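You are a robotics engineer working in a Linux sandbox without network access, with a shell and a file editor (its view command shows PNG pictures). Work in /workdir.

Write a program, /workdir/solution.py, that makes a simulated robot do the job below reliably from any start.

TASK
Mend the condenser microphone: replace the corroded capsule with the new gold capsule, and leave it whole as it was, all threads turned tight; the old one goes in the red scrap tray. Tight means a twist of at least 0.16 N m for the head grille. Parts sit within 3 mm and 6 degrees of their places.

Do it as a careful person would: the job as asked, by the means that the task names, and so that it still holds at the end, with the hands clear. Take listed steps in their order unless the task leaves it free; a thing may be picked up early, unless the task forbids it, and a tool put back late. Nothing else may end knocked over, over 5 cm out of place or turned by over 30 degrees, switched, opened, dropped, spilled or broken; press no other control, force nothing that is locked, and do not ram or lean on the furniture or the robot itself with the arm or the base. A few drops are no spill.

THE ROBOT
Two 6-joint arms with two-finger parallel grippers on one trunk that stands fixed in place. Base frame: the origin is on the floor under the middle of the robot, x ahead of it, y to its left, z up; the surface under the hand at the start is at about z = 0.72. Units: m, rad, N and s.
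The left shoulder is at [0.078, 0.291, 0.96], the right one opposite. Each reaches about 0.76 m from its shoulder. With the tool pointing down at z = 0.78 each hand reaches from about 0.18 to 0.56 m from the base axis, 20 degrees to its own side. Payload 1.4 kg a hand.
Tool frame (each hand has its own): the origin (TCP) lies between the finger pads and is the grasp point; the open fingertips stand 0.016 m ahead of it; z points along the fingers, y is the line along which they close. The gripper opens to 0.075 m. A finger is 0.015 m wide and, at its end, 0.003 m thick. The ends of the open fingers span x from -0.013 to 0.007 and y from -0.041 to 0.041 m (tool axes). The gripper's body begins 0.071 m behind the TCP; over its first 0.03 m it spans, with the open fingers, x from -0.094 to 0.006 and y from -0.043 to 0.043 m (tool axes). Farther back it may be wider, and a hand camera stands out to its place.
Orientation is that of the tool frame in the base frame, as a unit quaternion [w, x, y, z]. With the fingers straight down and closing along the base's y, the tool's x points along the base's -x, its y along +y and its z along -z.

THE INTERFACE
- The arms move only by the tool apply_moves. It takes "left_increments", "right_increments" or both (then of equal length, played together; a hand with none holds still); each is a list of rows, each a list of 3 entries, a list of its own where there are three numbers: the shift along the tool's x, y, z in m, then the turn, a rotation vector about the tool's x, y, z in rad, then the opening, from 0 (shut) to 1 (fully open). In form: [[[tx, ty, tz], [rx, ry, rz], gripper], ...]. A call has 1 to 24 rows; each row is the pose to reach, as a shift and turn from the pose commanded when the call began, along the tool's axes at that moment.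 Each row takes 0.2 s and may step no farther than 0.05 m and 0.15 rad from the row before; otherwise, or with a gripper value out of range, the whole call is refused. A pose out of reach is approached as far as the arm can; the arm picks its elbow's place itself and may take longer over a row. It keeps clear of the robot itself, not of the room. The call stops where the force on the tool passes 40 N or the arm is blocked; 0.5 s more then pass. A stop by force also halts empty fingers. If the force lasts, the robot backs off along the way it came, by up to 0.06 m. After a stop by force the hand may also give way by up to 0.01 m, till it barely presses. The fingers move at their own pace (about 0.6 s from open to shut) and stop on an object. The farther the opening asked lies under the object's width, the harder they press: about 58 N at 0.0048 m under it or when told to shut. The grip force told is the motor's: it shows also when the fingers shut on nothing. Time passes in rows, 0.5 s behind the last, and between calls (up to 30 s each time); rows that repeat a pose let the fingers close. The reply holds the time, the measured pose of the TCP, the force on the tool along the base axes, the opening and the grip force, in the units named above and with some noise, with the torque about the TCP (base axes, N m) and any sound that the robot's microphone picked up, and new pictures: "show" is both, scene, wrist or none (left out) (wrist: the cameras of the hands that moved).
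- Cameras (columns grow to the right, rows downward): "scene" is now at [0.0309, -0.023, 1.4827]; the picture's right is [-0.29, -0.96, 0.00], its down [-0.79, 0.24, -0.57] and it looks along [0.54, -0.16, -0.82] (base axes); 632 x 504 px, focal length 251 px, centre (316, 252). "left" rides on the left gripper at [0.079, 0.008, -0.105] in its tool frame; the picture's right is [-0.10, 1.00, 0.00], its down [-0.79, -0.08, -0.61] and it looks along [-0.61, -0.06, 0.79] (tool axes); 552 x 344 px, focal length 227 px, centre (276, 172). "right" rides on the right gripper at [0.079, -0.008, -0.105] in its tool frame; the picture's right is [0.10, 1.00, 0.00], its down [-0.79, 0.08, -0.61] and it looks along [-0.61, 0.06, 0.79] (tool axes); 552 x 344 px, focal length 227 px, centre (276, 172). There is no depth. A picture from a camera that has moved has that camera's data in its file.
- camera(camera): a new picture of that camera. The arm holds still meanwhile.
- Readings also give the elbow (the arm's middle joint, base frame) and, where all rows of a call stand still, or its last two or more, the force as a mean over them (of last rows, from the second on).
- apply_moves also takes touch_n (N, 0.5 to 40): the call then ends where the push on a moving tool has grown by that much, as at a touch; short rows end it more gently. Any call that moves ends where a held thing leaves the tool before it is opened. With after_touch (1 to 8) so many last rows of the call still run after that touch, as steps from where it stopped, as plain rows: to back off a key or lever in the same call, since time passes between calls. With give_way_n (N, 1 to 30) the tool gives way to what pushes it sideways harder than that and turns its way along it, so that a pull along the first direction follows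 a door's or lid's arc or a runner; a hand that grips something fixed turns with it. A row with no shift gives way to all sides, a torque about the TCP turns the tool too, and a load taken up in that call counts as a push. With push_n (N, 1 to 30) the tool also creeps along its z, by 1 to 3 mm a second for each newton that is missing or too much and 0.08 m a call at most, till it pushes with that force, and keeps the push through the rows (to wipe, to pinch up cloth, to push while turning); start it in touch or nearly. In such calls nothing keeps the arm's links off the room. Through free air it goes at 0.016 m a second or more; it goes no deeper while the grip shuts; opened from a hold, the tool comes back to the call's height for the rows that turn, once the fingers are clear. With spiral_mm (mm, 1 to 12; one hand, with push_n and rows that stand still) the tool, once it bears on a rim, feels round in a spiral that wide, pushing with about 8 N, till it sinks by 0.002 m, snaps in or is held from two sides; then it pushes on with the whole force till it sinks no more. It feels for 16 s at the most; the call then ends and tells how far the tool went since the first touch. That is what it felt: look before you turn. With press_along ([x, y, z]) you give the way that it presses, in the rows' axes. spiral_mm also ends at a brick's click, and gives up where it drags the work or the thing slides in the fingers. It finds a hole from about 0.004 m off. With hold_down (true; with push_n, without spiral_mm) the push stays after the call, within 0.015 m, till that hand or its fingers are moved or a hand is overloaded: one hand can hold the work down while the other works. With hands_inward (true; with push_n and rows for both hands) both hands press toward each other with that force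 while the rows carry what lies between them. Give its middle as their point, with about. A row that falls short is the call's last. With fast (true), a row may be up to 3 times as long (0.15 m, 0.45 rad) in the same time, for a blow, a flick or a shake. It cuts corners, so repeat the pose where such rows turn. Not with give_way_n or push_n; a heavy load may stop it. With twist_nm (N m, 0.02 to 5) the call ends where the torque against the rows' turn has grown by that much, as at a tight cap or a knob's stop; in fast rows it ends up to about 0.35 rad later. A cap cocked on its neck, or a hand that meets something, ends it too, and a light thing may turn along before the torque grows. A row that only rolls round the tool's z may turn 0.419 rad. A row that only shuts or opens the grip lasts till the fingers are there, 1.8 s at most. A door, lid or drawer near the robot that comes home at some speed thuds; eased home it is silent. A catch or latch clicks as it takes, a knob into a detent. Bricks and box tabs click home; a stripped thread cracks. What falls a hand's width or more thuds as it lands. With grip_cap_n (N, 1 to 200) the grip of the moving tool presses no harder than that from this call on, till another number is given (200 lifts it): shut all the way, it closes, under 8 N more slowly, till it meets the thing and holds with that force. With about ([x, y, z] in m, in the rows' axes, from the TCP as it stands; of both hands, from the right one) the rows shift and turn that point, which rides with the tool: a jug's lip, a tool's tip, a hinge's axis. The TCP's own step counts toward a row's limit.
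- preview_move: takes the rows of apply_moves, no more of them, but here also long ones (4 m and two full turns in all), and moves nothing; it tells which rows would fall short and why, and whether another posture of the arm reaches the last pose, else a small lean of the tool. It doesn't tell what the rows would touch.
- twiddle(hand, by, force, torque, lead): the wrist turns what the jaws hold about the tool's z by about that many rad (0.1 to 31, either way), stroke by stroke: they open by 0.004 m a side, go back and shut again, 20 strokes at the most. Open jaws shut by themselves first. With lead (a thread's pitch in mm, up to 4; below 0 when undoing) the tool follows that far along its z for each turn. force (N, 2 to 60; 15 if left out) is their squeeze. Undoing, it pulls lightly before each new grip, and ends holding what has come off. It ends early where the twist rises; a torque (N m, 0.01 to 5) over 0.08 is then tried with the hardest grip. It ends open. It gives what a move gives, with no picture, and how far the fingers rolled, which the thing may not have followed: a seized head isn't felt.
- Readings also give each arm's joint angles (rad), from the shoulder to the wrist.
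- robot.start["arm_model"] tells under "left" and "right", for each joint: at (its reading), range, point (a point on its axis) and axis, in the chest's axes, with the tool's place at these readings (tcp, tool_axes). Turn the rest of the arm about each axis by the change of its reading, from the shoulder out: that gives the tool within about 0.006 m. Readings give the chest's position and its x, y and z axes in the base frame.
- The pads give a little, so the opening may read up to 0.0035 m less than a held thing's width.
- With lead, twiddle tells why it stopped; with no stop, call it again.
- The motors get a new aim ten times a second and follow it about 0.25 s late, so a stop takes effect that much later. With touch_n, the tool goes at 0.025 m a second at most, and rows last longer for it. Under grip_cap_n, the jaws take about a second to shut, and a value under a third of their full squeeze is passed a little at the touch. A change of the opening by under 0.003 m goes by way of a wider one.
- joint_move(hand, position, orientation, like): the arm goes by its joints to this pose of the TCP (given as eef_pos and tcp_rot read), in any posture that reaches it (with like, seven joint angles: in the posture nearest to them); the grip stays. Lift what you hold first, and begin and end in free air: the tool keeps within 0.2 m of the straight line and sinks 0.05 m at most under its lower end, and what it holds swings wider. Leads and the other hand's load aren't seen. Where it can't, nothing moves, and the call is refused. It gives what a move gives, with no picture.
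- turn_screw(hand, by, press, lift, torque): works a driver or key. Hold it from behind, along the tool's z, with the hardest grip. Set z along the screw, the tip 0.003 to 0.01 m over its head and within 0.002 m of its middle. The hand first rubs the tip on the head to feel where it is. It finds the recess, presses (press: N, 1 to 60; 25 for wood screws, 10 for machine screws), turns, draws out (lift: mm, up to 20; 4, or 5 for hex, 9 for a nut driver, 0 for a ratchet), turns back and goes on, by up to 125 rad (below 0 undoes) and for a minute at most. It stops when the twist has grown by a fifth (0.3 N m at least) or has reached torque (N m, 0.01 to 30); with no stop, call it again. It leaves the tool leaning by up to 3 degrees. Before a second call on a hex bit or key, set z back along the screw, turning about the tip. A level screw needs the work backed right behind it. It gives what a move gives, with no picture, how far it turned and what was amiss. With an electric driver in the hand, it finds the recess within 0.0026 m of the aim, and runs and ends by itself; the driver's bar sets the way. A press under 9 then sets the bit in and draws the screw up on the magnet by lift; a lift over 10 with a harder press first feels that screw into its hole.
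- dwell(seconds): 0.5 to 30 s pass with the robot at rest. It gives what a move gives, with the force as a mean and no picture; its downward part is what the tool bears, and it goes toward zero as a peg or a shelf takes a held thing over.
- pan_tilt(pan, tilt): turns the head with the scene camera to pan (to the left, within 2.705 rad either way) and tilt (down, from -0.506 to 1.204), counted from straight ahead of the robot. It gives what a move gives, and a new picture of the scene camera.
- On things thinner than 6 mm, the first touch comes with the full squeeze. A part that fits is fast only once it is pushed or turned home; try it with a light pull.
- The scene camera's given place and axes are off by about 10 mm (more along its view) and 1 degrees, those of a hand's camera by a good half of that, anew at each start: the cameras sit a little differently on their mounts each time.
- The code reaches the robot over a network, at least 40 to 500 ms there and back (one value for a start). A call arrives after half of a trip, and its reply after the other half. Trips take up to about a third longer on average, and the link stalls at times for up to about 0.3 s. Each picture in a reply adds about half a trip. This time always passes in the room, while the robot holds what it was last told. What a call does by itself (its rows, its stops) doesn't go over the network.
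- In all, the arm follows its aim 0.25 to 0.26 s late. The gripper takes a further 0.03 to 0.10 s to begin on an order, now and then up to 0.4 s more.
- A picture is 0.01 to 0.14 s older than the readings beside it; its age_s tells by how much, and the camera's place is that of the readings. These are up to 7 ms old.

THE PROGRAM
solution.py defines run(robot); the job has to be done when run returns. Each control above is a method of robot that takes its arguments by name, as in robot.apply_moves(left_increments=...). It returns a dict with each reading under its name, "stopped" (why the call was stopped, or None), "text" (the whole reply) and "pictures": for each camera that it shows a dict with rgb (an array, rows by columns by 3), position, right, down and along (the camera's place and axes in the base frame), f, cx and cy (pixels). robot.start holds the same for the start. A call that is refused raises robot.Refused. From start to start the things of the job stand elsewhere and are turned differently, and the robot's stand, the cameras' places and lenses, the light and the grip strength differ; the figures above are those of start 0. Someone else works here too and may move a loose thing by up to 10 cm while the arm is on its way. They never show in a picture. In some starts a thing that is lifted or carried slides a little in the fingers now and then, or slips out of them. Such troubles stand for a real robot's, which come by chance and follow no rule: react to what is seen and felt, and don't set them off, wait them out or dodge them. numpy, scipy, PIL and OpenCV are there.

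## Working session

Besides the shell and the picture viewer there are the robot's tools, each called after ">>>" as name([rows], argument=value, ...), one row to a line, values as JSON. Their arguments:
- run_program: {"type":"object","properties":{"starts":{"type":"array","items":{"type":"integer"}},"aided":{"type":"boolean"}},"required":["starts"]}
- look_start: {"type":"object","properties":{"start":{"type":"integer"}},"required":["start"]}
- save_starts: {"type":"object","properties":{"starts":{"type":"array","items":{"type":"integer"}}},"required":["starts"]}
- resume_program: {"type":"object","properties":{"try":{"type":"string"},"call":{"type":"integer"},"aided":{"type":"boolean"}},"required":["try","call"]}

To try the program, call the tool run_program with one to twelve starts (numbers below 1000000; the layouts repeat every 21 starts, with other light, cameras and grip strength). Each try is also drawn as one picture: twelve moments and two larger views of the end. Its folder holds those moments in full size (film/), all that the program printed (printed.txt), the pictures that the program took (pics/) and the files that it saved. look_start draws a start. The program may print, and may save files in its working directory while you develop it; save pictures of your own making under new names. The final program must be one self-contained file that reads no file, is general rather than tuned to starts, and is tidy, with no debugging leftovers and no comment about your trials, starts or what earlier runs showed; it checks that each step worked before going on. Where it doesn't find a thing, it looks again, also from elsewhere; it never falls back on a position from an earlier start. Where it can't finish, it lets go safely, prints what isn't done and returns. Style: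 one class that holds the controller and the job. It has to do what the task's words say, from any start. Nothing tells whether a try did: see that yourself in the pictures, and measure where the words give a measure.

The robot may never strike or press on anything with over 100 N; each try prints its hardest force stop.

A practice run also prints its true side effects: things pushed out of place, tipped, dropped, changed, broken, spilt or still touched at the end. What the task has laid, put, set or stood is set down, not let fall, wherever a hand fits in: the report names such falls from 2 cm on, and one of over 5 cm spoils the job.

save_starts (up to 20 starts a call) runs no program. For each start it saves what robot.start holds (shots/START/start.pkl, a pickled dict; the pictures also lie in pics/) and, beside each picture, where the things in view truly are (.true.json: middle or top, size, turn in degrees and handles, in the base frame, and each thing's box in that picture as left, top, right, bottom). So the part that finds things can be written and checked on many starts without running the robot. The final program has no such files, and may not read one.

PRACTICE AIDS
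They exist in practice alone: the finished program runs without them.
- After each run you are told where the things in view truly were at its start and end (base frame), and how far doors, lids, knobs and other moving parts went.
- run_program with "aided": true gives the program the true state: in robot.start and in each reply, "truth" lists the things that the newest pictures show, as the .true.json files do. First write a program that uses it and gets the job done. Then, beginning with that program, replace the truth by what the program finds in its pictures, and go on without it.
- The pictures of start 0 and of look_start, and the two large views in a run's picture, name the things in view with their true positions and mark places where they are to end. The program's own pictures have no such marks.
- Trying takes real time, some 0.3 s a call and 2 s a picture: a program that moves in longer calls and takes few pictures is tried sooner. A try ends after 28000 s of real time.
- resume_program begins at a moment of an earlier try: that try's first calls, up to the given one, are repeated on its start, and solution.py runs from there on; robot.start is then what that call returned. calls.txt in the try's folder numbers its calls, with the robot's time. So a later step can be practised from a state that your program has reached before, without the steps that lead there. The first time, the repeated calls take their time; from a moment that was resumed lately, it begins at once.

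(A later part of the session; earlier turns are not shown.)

View /workdir/tmp/a.png

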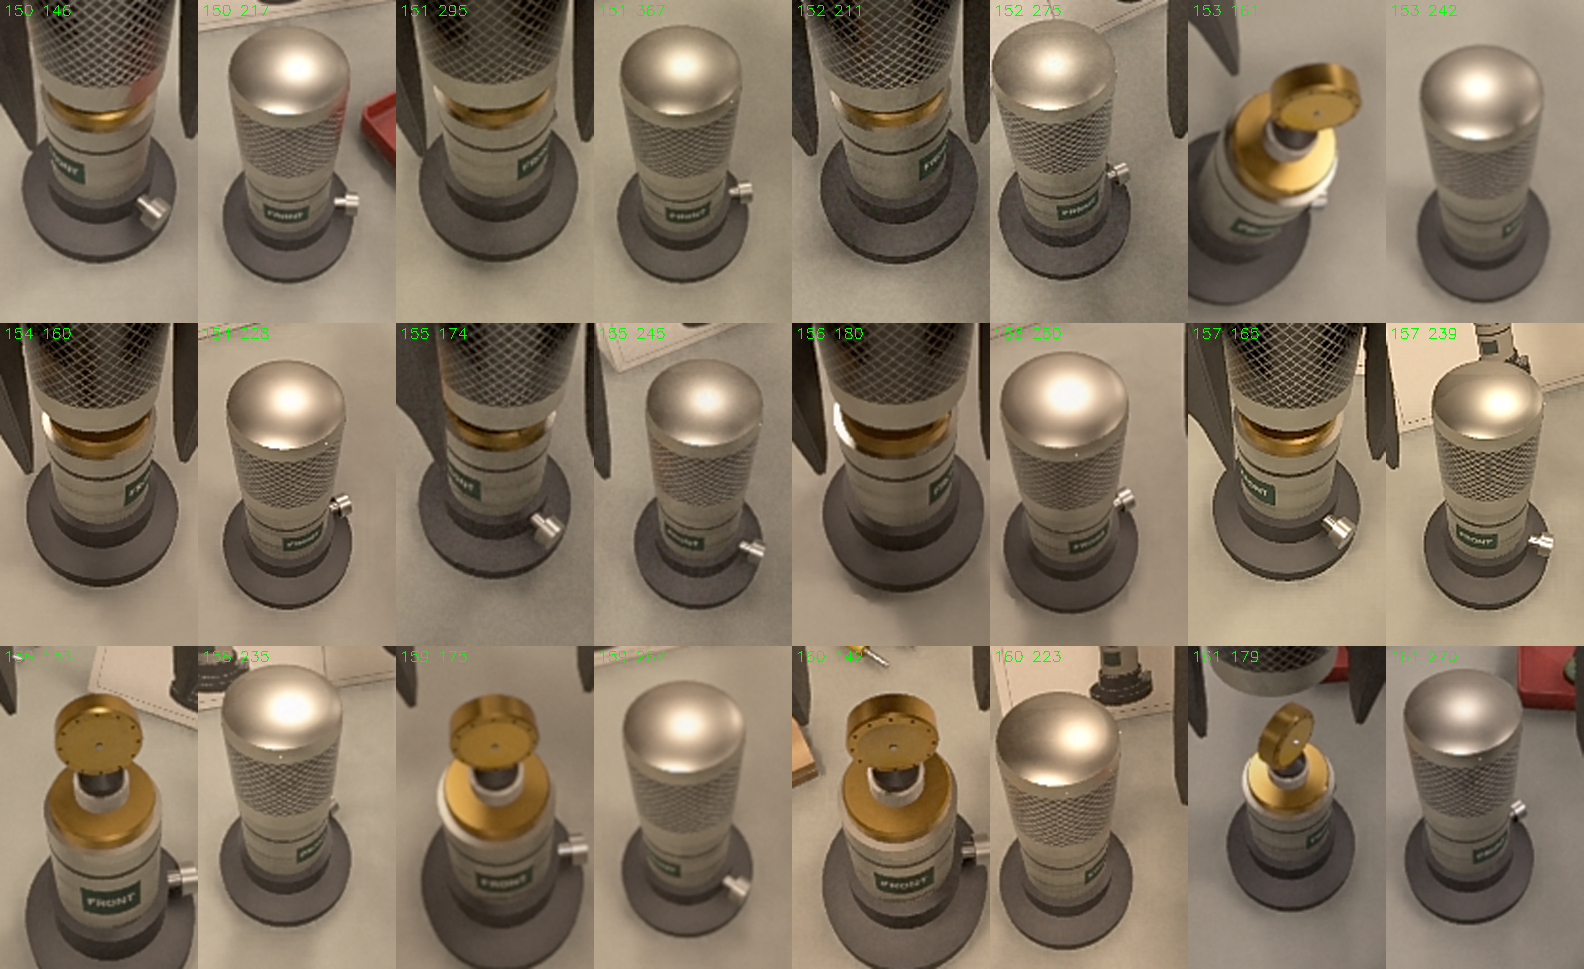

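```bash
cd /workdir && python - <<'E'
import cv2,numpy as np,glob,json,re
rows=[]
for s,upto in ((150,146),(151,172),(152,211),(154,160),(155,174),(156,180),(157,165)):
    fs=[f for f in sorted(glob.glob(f'runs/044_start{s}/pics/*_left.png')) if int(f[-12:-9])<upto][-9:]
    row=[]
    for f in fs:
        im=np.ascontiguousarray(cv2.imread(f)[::-1,::-1]); im=np.clip(255*(im/255.)**0.7,0,255).astype(np.uint8)
        t=cv2.resize(im[110:290,186:366],None,fx=1.0,fy=1.0); cv2.putText(t,f'{s} {f[-12:-9]}',(3,15),0,0.5,(0,255,0),1); row.append(t)
    rows.append(np.hstack(row))
cv2.imwrite('tmp/a.png',np.vstack(rows))
E
```

```text
(no output)
```

View /workdir/tmp/a.png

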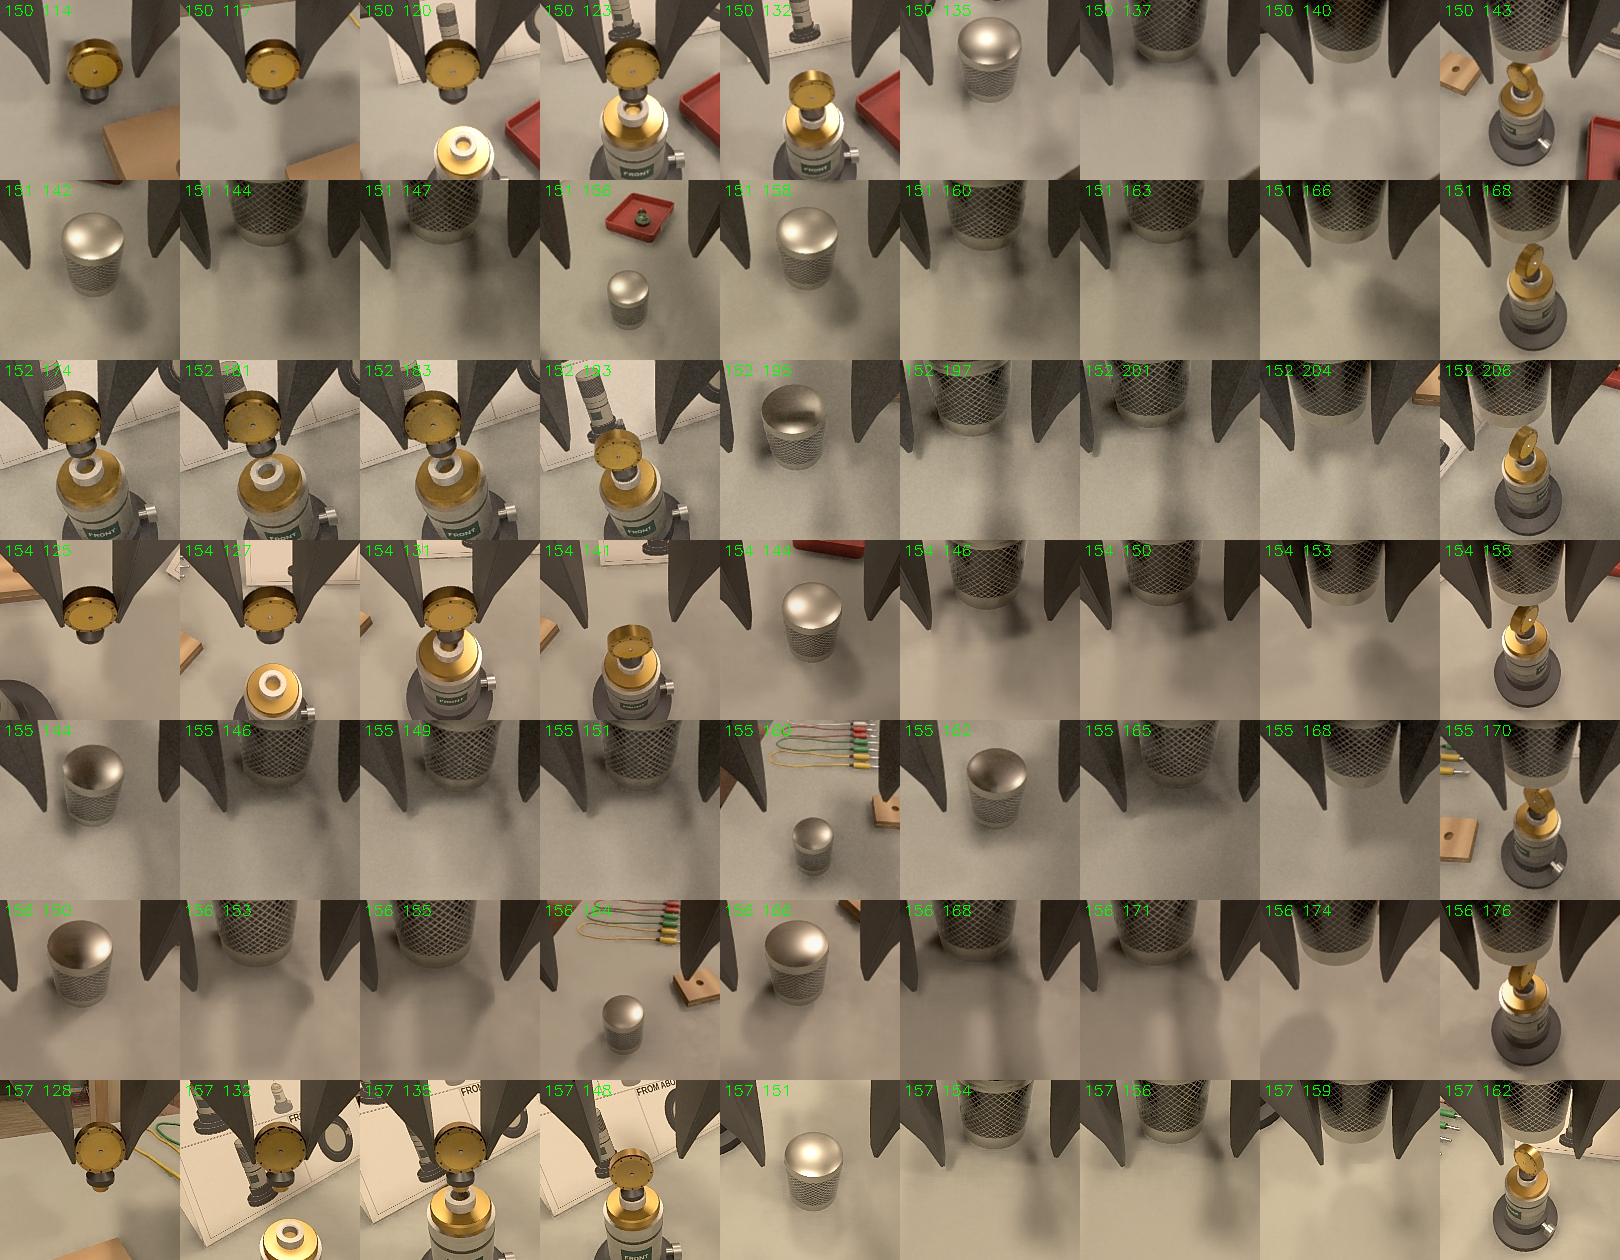

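```bash
cd /workdir && python - <<'E'
import cv2,numpy as np,glob
rows=[]
for s,lo,hi in ((156,70,150),(155,70,145),(151,105,142)):
    fs=[f for f in sorted(glob.glob(f'runs/044_start{s}/pics/*_left.png')+glob.glob(f'runs/044_start{s}/pics/*_right.png'),key=lambda f:f.split('/')[-1]) if lo<int(f.split('/')[-1][:3])<hi]
    row=[]
    for f in fs:
        im=np.ascontiguousarray(cv2.imread(f)[::-1,::-1]); im=np.clip(255*(im/255.)**0.7,0,255).astype(np.uint8)
        t=np.ascontiguousarray(im[90:290,186:366]); cv2.putText(t,f'{s} {f.split("/")[-1][:5]}',(3,15),0,0.5,(0,255,0),1); row.append(t)
    print(s,len(row))
    if s==151: row=row[:9]
    row=row[:27]
    row+= [row[0]*0]*(-len(row)%9)
    rows+=[np.hstack(row[i:i+9]) for i in range(0,len(row),9)]
cv2.imwrite('tmp/a.png',np.vstack(rows))
E
```

```text
156 19
155 18
151 9
```

View /workdir/tmp/a.png

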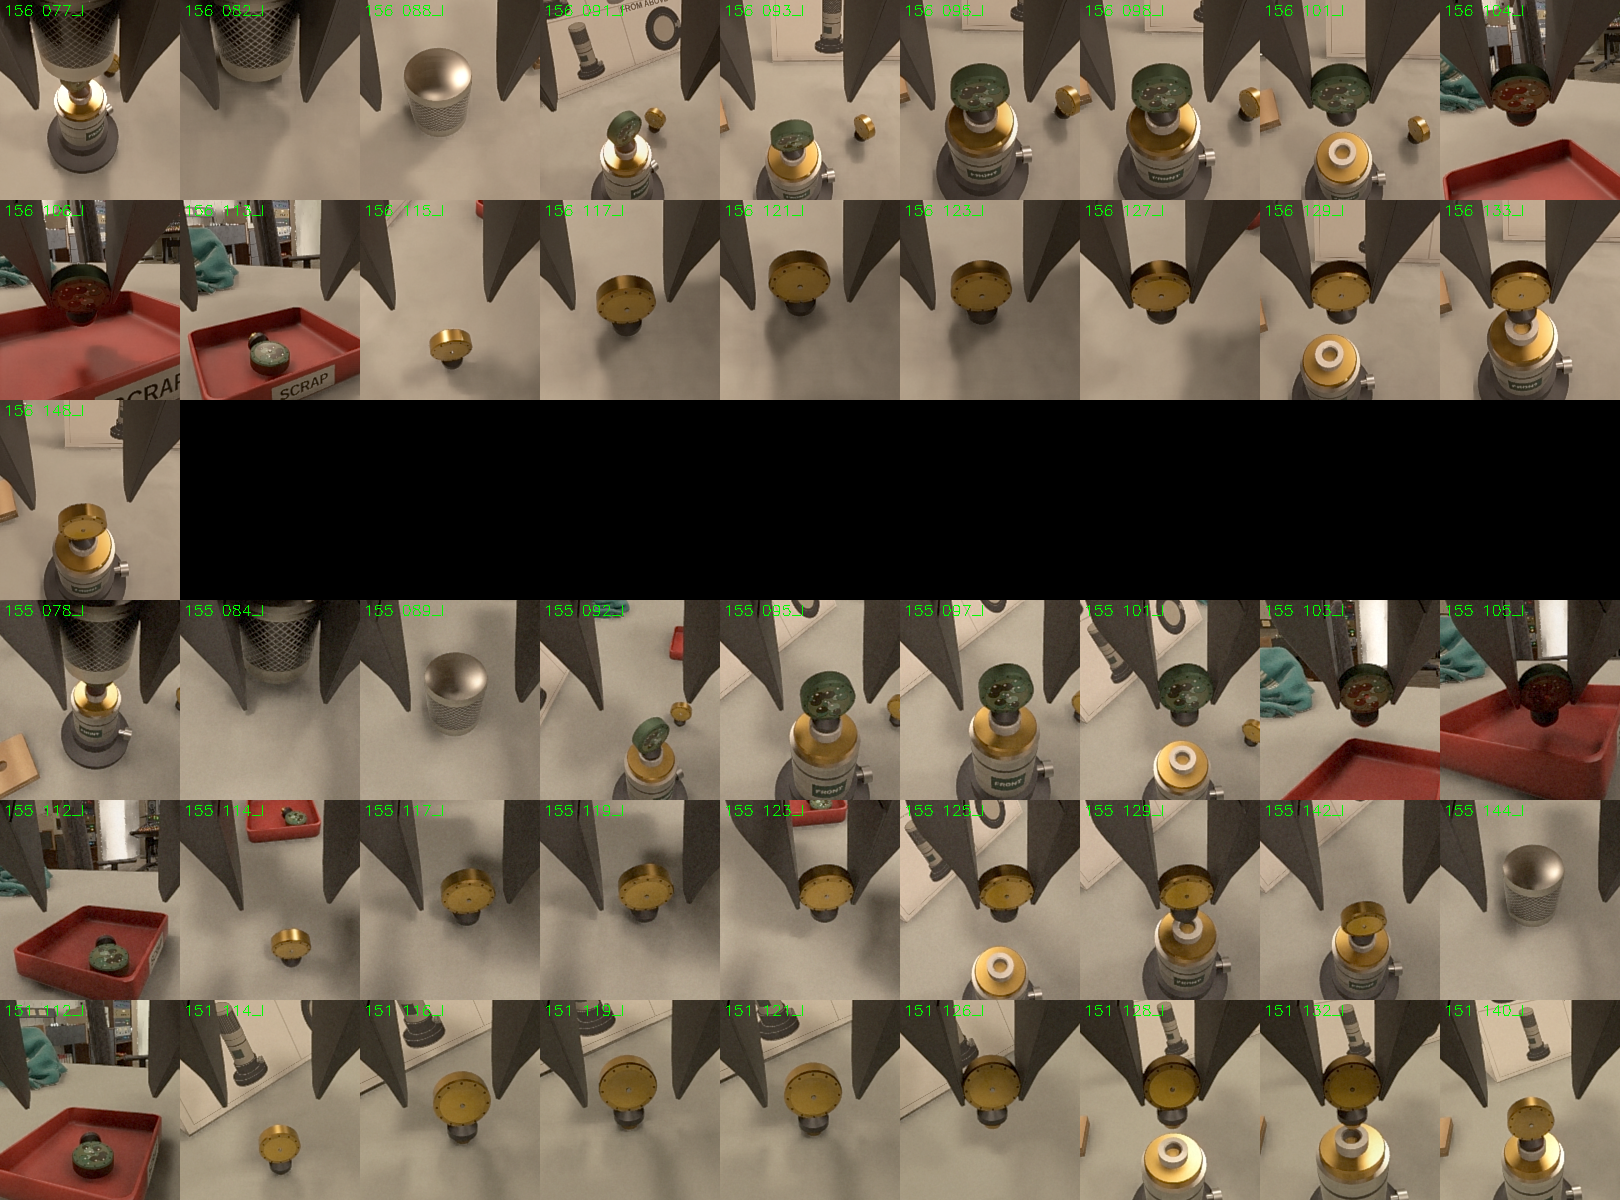

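>>> run_program(starts=[162,163,164,165,166,167,168,169,170,171,172,173], aided=false)

```text
start 162: the program ran to its end; ended at 613 s after 242 calls; force stops 0; side effects: none; picture: runs/045_start162/film.png
truly, at the start (base frame, m): microphone body middle [0.542, 0.181, 0.777], turned -103.0 degrees; gold capsule middle [0.567, 0.092, 0.744], turned -96.0 degrees; head grille middle [0.542, 0.181, 0.852], turned -103.0 degrees; red scrap tray top [0.56, -0.256, 0.724], turned -69.0 degrees; capsule holder middle [0.553, 0.293, 0.729], turned -91.0 degrees; red scrap tray middle [0.56, -0.256, 0.732], turned -69.0 degrees
truly, at the end (base frame, m): microphone body middle [0.515, 0.187, 0.777], turned -106.0 degrees; head grille middle [0.515, 0.187, 0.852], turned -59.0 degrees; corroded capsule middle [0.559, -0.255, 0.732], turned 94.0 degrees; red scrap tray top [0.56, -0.256, 0.724], turned -69.0 degrees; capsule holder middle [0.553, 0.293, 0.729], turned -91.0 degrees
The corroded capsule is in the scrap tray.
The gold capsule is seated.
The grille is screwed back on tight.

start 163: the program ran to its end; ended at 486 s after 205 calls; force stops 0; side effects: none; picture: runs/045_start163/film.png
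truly, at the start (base frame, m): microphone body middle [0.512, 0.148, 0.777], turned -99.0 degrees; gold capsule middle [0.542, 0.435, 0.744], turned -80.0 degrees; head grille middle [0.512, 0.148, 0.852], turned -99.0 degrees; red scrap tray top [0.484, -0.108, 0.724], turned -79.0 degrees; capsule holder middle [0.453, 0.388, 0.729], turned -102.0 degrees; red scrap tray middle [0.484, -0.108, 0.732], turned -79.0 degrees
truly, at the end (base frame, m): microphone body middle [0.515, 0.145, 0.777], turned -104.0 degrees; head grille middle [0.515, 0.145, 0.852], turned -36.0 degrees; corroded capsule middle [0.501, -0.124, 0.732], turned -134.0 degrees; red scrap tray top [0.484, -0.108, 0.724], turned -79.0 degrees; capsule holder middle [0.453, 0.388, 0.729], turned -102.0 degrees; yellow jack plug middle [0.608, 0.439, 0.727], turned 180.0 degrees
The corroded capsule is in the scrap tray.
The gold capsule is seated.
The grille is screwed back on tight.

start 164: the program ran to its end; ended at 831 s after 313 calls; force stops 0; side effects: none; picture: runs/045_start164/film.png
truly, at the start (base frame, m): microphone body middle [0.499, 0.104, 0.777], turned -47.0 degrees; gold capsule middle [0.502, 0.306, 0.744], turned -51.0 degrees; head grille middle [0.499, 0.104, 0.852], turned -47.0 degrees; red scrap tray top [0.505, -0.162, 0.724], turned -99.0 degrees; capsule holder middle [0.55, 0.331, 0.729], turned -95.0 degrees; red scrap tray middle [0.505, -0.162, 0.732], turned -99.0 degrees
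truly, at the end (base frame, m): microphone body middle [0.499, 0.103, 0.777], turned -49.0 degrees; head grille middle [0.499, 0.103, 0.852], turned 75.0 degrees; corroded capsule middle [0.497, -0.152, 0.732], turned -131.0 degrees; red scrap tray top [0.505, -0.162, 0.724], turned -99.0 degrees; capsule holder middle [0.55, 0.331, 0.729], turned -95.0 degrees
Trying again: the gold capsule slipped out of the fingers.
Trying again: the gold capsule does not go into its socket.
Trying again: the gold capsule is not where it was.
Trying again: the grille is not where it was.
The corroded capsule is in the scrap tray.
The gold capsule is seated.
The grille is screwed back on tight.

start 165: the program ran to its end; ended at 514 s after 199 calls; force stops 0; side effects: none; picture: runs/045_start165/film.png
truly, at the start (base frame, m): microphone body middle [0.501, 0.27, 0.777], turned -61.0 degrees; gold capsule middle [0.518, 0.128, 0.744], turned -14.0 degrees; head grille middle [0.501, 0.27, 0.852], turned -61.0 degrees; red scrap tray top [0.62, -0.096, 0.724], turned -72.0 degrees; capsule holder middle [0.592, 0.387, 0.729], turned -98.0 degrees; red scrap tray middle [0.62, -0.096, 0.732], turned -72.0 degrees
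truly, at the end (base frame, m): microphone body middle [0.5, 0.268, 0.777], turned -65.0 degrees; head grille middle [0.5, 0.268, 0.852], turned 15.0 degrees; corroded capsule middle [0.591, -0.074, 0.732], turned -99.0 degrees; red scrap tray top [0.621, -0.097, 0.724], turned -72.0 degrees; capsule holder middle [0.592, 0.387, 0.729], turned -98.0 degrees
The corroded capsule is in the scrap tray.
The gold capsule is seated.
The grille is screwed back on tight.

start 166: the program ran to its end; ended at 652 s after 261 calls; force stops 0; side effects: none; picture: runs/045_start166/film.png
truly, at the start (base frame, m): microphone body middle [0.516, 0.084, 0.777], turned -71.0 degrees; gold capsule middle [0.358, 0.298, 0.744], turned 45.0 degrees; head grille middle [0.516, 0.084, 0.852], turned -71.0 degrees; red scrap tray top [0.5, -0.158, 0.724], turned -111.0 degrees; red scrap tray middle [0.5, -0.158, 0.732], turned -111.0 degrees; capsule holder middle [0.491, 0.324, 0.729], turned -61.0 degrees
truly, at the end (base frame, m): microphone body middle [0.498, 0.093, 0.777], turned -73.0 degrees; head grille middle [0.498, 0.093, 0.852], turned -175.0 degrees; corroded capsule middle [0.487, -0.145, 0.732], turned -139.0 degrees; red scrap tray top [0.5, -0.158, 0.724], turned -111.0 degrees; capsule holder middle [0.491, 0.324, 0.729], turned -61.0 degrees; yellow jack plug middle [0.608, 0.389, 0.727], turned 180.0 degrees
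Trying again: the grille slipped out of the fingers.
Trying again: the grille is not where it was.
The corroded capsule is in the scrap tray.
The gold capsule is seated.
The grille is screwed back on tight.

start 167: the program ran to its end; ended at 477 s after 183 calls; force stops 0; side effects: none; picture: runs/045_start167/film.png
truly, at the start (base frame, m): microphone body middle [0.37, 0.159, 0.777], turned -144.0 degrees; gold capsule middle [0.472, 0.432, 0.744], turned 83.0 degrees; head grille middle [0.37, 0.159, 0.852], turned -144.0 degrees; red scrap tray top [0.496, -0.188, 0.724], turned -114.0 degrees; capsule holder middle [0.468, 0.32, 0.729], turned -97.0 degrees; red scrap tray middle [0.496, -0.188, 0.732], turned -114.0 degrees; yellow jack plug middle [0.608, 0.389, 0.727], turned 180.0 degrees
truly, at the end (base frame, m): microphone body middle [0.371, 0.158, 0.777], turned -147.0 degrees; head grille middle [0.371, 0.158, 0.852], turned -24.0 degrees; corroded capsule middle [0.479, -0.18, 0.732], turned -114.0 degrees; red scrap tray top [0.496, -0.188, 0.724], turned -114.0 degrees; capsule holder middle [0.468, 0.32, 0.729], turned -97.0 degrees; yellow jack plug middle [0.608, 0.389, 0.727], turned 180.0 degrees; yellow session lead middle [0.625, 0.525, 0.723]; red scrap tray middle [0.496, -0.188, 0.732], turned -114.0 degrees
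The corroded capsule is in the scrap tray.
The gold capsule is seated.
The grille is screwed back on tight.

start 168: the program ran to its end; ended at 473 s after 194 calls; force stops 0; side effects: none; picture: runs/045_start168/film.png
truly, at the start (base frame, m): microphone body middle [0.328, 0.123, 0.777], turned -42.0 degrees; gold capsule middle [0.444, 0.087, 0.744], turned -42.0 degrees; head grille middle [0.328, 0.123, 0.852], turned -42.0 degrees; red scrap tray top [0.437, -0.241, 0.724], turned -109.0 degrees; capsule holder middle [0.439, 0.299, 0.729], turned -61.0 degrees; red scrap tray middle [0.437, -0.241, 0.732], turned -109.0 degrees; yellow jack plug middle [0.558, 0.339, 0.727], turned 180.0 degrees; yellow jack plug middle [0.593, 0.339, 0.727], turned 180.0 degrees; green jack plug middle [0.625, 0.339, 0.727], turned 180.0 degrees; yellow session lead middle [0.575, 0.475, 0.723]; green jack plug middle [0.66, 0.339, 0.727], turned 180.0 degrees
truly, at the end (base frame, m): microphone body middle [0.33, 0.122, 0.777], turned -45.0 degrees; head grille middle [0.33, 0.122, 0.852], turned 67.0 degrees; corroded capsule middle [0.422, -0.211, 0.732], turned -136.0 degrees; red scrap tray top [0.436, -0.24, 0.724], turned -109.0 degrees; capsule holder middle [0.439, 0.299, 0.729], turned -61.0 degrees; red scrap tray middle [0.436, -0.24, 0.732], turned -109.0 degrees; yellow jack plug middle [0.558, 0.339, 0.727], turned 180.0 degrees; yellow session lead middle [0.575, 0.475, 0.723]; yellow jack plug middle [0.593, 0.339, 0.727], turned 180.0 degrees
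The corroded capsule is in the scrap tray.
The gold capsule is seated.
The grille is screwed back on tight.

start 169: the program ran to its end; ended at 494 s after 189 calls; force stops 0; side effects: none; picture: runs/045_start169/film.png
truly, at the start (base frame, m): microphone body middle [0.478, 0.27, 0.777], turned -90.0 degrees; gold capsule middle [0.591, 0.366, 0.744], turned 40.0 degrees; head grille middle [0.478, 0.27, 0.852], turned -90.0 degrees; red scrap tray top [0.469, -0.102, 0.724], turned -72.0 degrees; red scrap tray middle [0.469, -0.102, 0.732], turned -72.0 degrees; capsule holder middle [0.511, 0.374, 0.729], turned -103.0 degrees; teal band t-shirt middle [0.824, -0.31, 0.755], its own corners (two of the hem, then the upper outer ends) [[0.743, -0.305, 0.722], [0.819, -0.287, 0.721], [0.84, -0.408, 0.721], [0.763, -0.237, 0.723]], the middle of its top edge [0.916, -0.363, 0.722], 17% lying open
truly, at the end (base frame, m): microphone body middle [0.478, 0.269, 0.777], turned -91.0 degrees; head grille middle [0.478, 0.269, 0.852], turned -33.0 degrees; corroded capsule middle [0.466, -0.1, 0.732], turned -133.0 degrees; red scrap tray top [0.469, -0.102, 0.724], turned -72.0 degrees; capsule holder middle [0.511, 0.374, 0.729], turned -103.0 degrees
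The corroded capsule is in the scrap tray.
The gold capsule is seated.
The grille is screwed back on tight.

start 170: the program ran to its end; ended at 493 s after 188 calls; force stops 0; side effects: none; picture: runs/045_start170/film.png
truly, at the start (base frame, m): microphone body middle [0.483, 0.123, 0.777], turned -139.0 degrees; gold capsule middle [0.451, 0.235, 0.744], turned 83.0 degrees; head grille middle [0.483, 0.123, 0.852], turned -139.0 degrees; red scrap tray top [0.396, -0.231, 0.724], turned -123.0 degrees; capsule holder middle [0.443, 0.294, 0.729], turned -106.0 degrees; red scrap tray middle [0.396, -0.231, 0.732], turned -123.0 degrees; yellow jack plug middle [0.558, 0.339, 0.727], turned 180.0 degrees; yellow jack plug middle [0.593, 0.339, 0.727], turned 180.0 degrees
truly, at the end (base frame, m): microphone body middle [0.484, 0.122, 0.777], turned -142.0 degrees; head grille middle [0.484, 0.122, 0.852], turned -17.0 degrees; corroded capsule middle [0.392, -0.227, 0.732], turned -149.0 degrees; red scrap tray top [0.396, -0.231, 0.724], turned -123.0 degrees; capsule holder middle [0.443, 0.294, 0.729], turned -106.0 degrees; red scrap tray middle [0.396, -0.231, 0.732], turned -123.0 degrees; yellow jack plug middle [0.558, 0.339, 0.727], turned 180.0 degrees; yellow session lead middle [0.575, 0.475, 0.723]; yellow jack plug middle [0.593, 0.339, 0.727], turned 180.0 degrees
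The corroded capsule is in the scrap tray.
The gold capsule is seated.
The grille is screwed back on tight.

start 171: the program ran to its end; ended at 459 s after 192 calls; force stops 0; side effects: none; picture: runs/045_start171/film.png
truly, at the start (base frame, m): microphone body middle [0.524, 0.206, 0.777], turned -106.0 degrees; gold capsule middle [0.536, 0.419, 0.744], turned -11.0 degrees; head grille middle [0.524, 0.206, 0.852], turned -106.0 degrees; red scrap tray top [0.536, 0.058, 0.724], turned 14.0 degrees; red scrap tray middle [0.536, 0.058, 0.732], turned 14.0 degrees; capsule holder middle [0.563, 0.351, 0.729], turned -87.0 degrees
truly, at the end (base frame, m): microphone body middle [0.525, 0.205, 0.777], turned -110.0 degrees; head grille middle [0.525, 0.205, 0.852], turned 48.0 degrees; corroded capsule middle [0.544, 0.052, 0.732], turned -117.0 degrees; red scrap tray top [0.536, 0.058, 0.724], turned 14.0 degrees; capsule holder middle [0.563, 0.351, 0.729], turned -87.0 degrees
The corroded capsule is in the scrap tray.
The gold capsule is seated.
The grille is screwed back on tight.

start 172: the program ran to its end; ended at 445 s after 191 calls; force stops 0; side effects: none; picture: runs/045_start172/film.png
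truly, at the start (base frame, m): microphone body middle [0.416, 0.192, 0.777], turned -97.0 degrees; gold capsule middle [0.588, 0.145, 0.744], turned 66.0 degrees; head grille middle [0.416, 0.192, 0.852], turned -97.0 degrees; red scrap tray top [0.518, -0.158, 0.724], turned -74.0 degrees; capsule holder middle [0.55, 0.323, 0.729], turned -94.0 degrees; red scrap tray middle [0.518, -0.158, 0.732], turned -74.0 degrees
truly, at the end (base frame, m): microphone body middle [0.418, 0.19, 0.777], turned -102.0 degrees; head grille middle [0.418, 0.19, 0.852], turned -33.0 degrees; corroded capsule middle [0.5, -0.14, 0.732], turned -131.0 degrees; red scrap tray top [0.518, -0.157, 0.724], turned -74.0 degrees; capsule holder middle [0.55, 0.323, 0.729], turned -94.0 degrees
The corroded capsule is in the scrap tray.
The gold capsule is seated.
The grille is screwed back on tight.

start 173: the program ran to its end; ended at 621 s after 234 calls; force stops 0; side effects: none; picture: runs/045_start173/film.png
truly, at the start (base frame, m): microphone body middle [0.5, 0.049, 0.777], turned -96.0 degrees; gold capsule middle [0.478, -0.055, 0.744], turned -145.0 degrees; head grille middle [0.5, 0.049, 0.852], turned -96.0 degrees; red scrap tray top [0.479, -0.298, 0.724], turned -88.0 degrees; red scrap tray middle [0.479, -0.298, 0.732], turned -88.0 degrees; capsule holder middle [0.488, 0.232, 0.729], turned -102.0 degrees
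truly, at the end (base frame, m): microphone body middle [0.485, 0.059, 0.777], turned -98.0 degrees; head grille middle [0.485, 0.059, 0.852], turned -3.0 degrees; corroded capsule middle [0.479, -0.297, 0.732], turned 79.0 degrees; red scrap tray top [0.479, -0.298, 0.724], turned -88.0 degrees; red scrap tray middle [0.479, -0.298, 0.732], turned -88.0 degrees; capsule holder middle [0.488, 0.232, 0.729], turned -102.0 degrees; yellow session lead middle [0.625, 0.425, 0.723]
Trying again: the corroded capsule is out of reach.
The corroded capsule is in the scrap tray.
The gold capsule is seated.
The grille is screwed back on tight.
```

```bash
md5sum /workdir/solution.py
```

```text
71007c7587827009f55871657d2d72bb  /workdir/solution.py
```

```bash
cd /workdir && python - <<'E'
import cv2,numpy as np,glob,json,re
tiles=[]
def load(f): return np.ascontiguousarray(cv2.imread(f)[::-1,::-1])
def gold(im):
    b,g,r=np.moveaxis(im.astype(float),-1,0); med=np.median(im.reshape(-1,3),0); b,g,r=b/med[0],g/med[1],r/med[2]
    m=((r-b)/(r+b+0.2)>0.35)&((r-g)/(r+g+0.2)<0.25); m[:,:215]=0; m[:,340:]=0; m[:150]=0; m[290:]=0; return m
for s in range(162,174):
    fs=sorted(glob.glob(f'runs/045_start{s}/pics/*_left.png'))
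    G=[gold(load(f)).sum() for f in fs]
    k=len(fs)-1
    while G[k]<300: k-=1
    while G[k]>=120: k-=1
    while G[k]<900: k-=1
    row=[]
    for f,c in ((fs[k],None),(fs[-1],(276,205))):
        im=load(f)
        if c is None:
            m=np.argwhere(gold(im)); c=(int(np.median(m[:,1])),int(np.median(m[:,0]))+25)
        im=np.clip(255*(im/255.)**0.7,0,255).astype(np.uint8); im=cv2.copyMakeBorder(im,100,100,100,100,0)
        t=cv2.resize(im[c[1]+100-85:c[1]+100+85,c[0]+100-52:c[0]+100+52],None,fx=1.9,fy=1.9,interpolation=cv2.INTER_CUBIC)
        cv2.putText(t,f'{s} {f[-12:-9]}',(3,15),0,0.5,(0,255,0),1); row.append(t)
    tiles.append(np.hstack(row))
cv2.imwrite('tmp/a.png',np.vstack([np.hstack(tiles[i:i+4]) for i in (0,4,8)]))
row=[]
for f in sorted(glob.glob('runs/045_start164/pics/*_left.png')):
    if int(f[-12:-9])<112: continue
    im=np.clip(255*(load(f)/255.)**0.7,0,255).astype(np.uint8)
    t=cv2.resize(im[90:300,176:376],None,fx=0.75,fy=0.75); cv2.putText(t,f[-12:-9],(3,15),0,0.5,(0,255,0),1); row.append(t)
row+=[row[0]*0]*(-len(row)%11)
cv2.imwrite('tmp/b.png',np.vstack([np.hstack(row[i:i+11]) for i in range(0,len(row),11)]))
E
```

```text
(no output)
```

View /workdir/tmp/a.png

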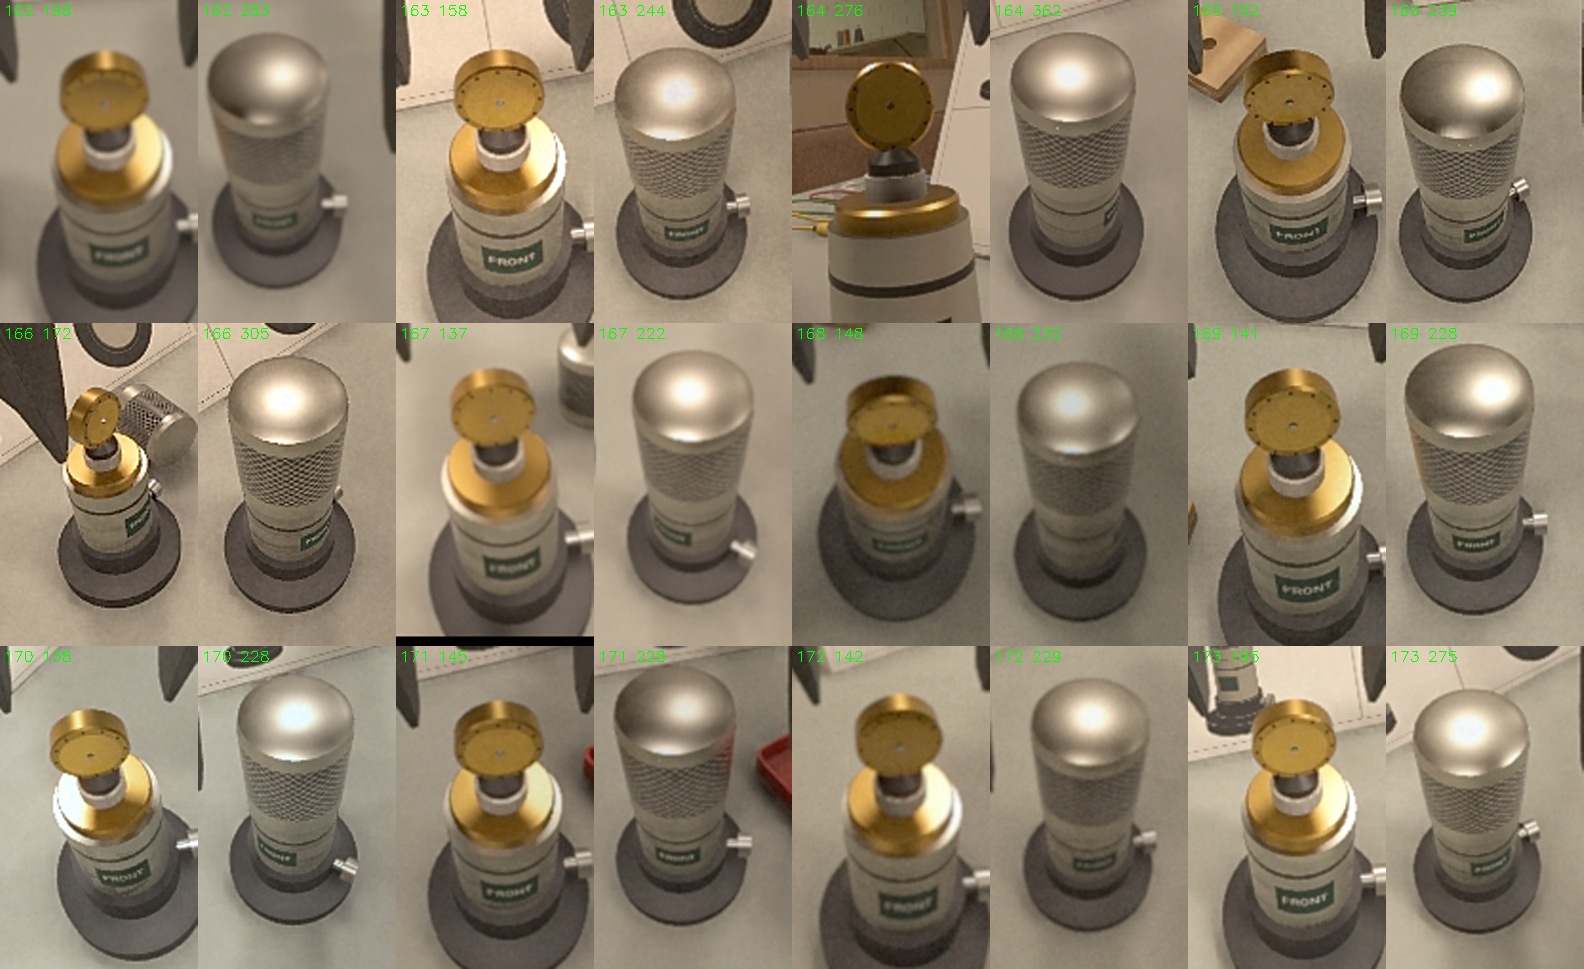

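View /workdir/tmp/b.png

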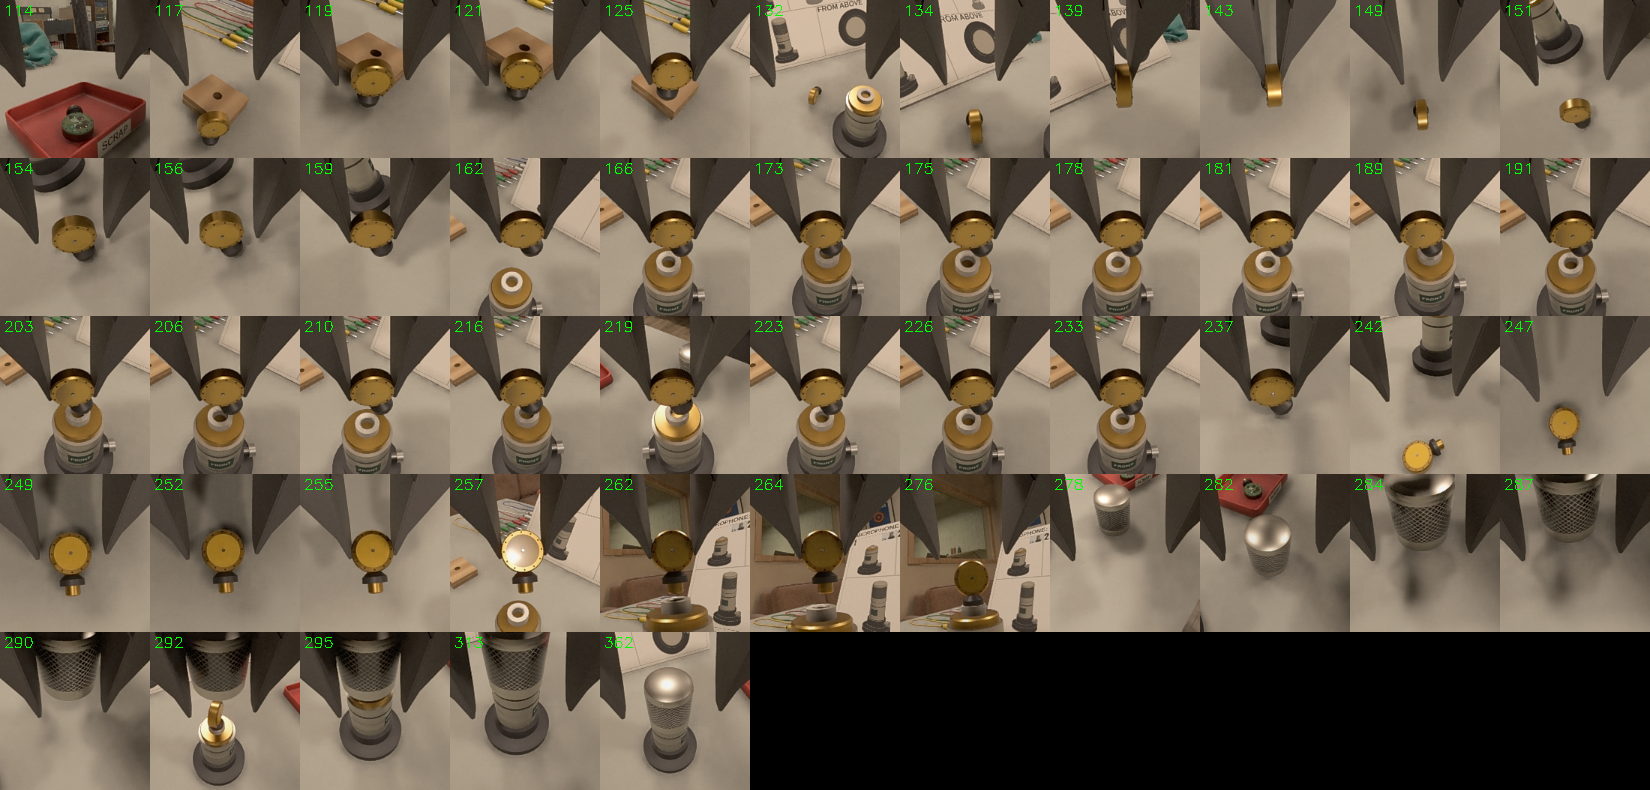

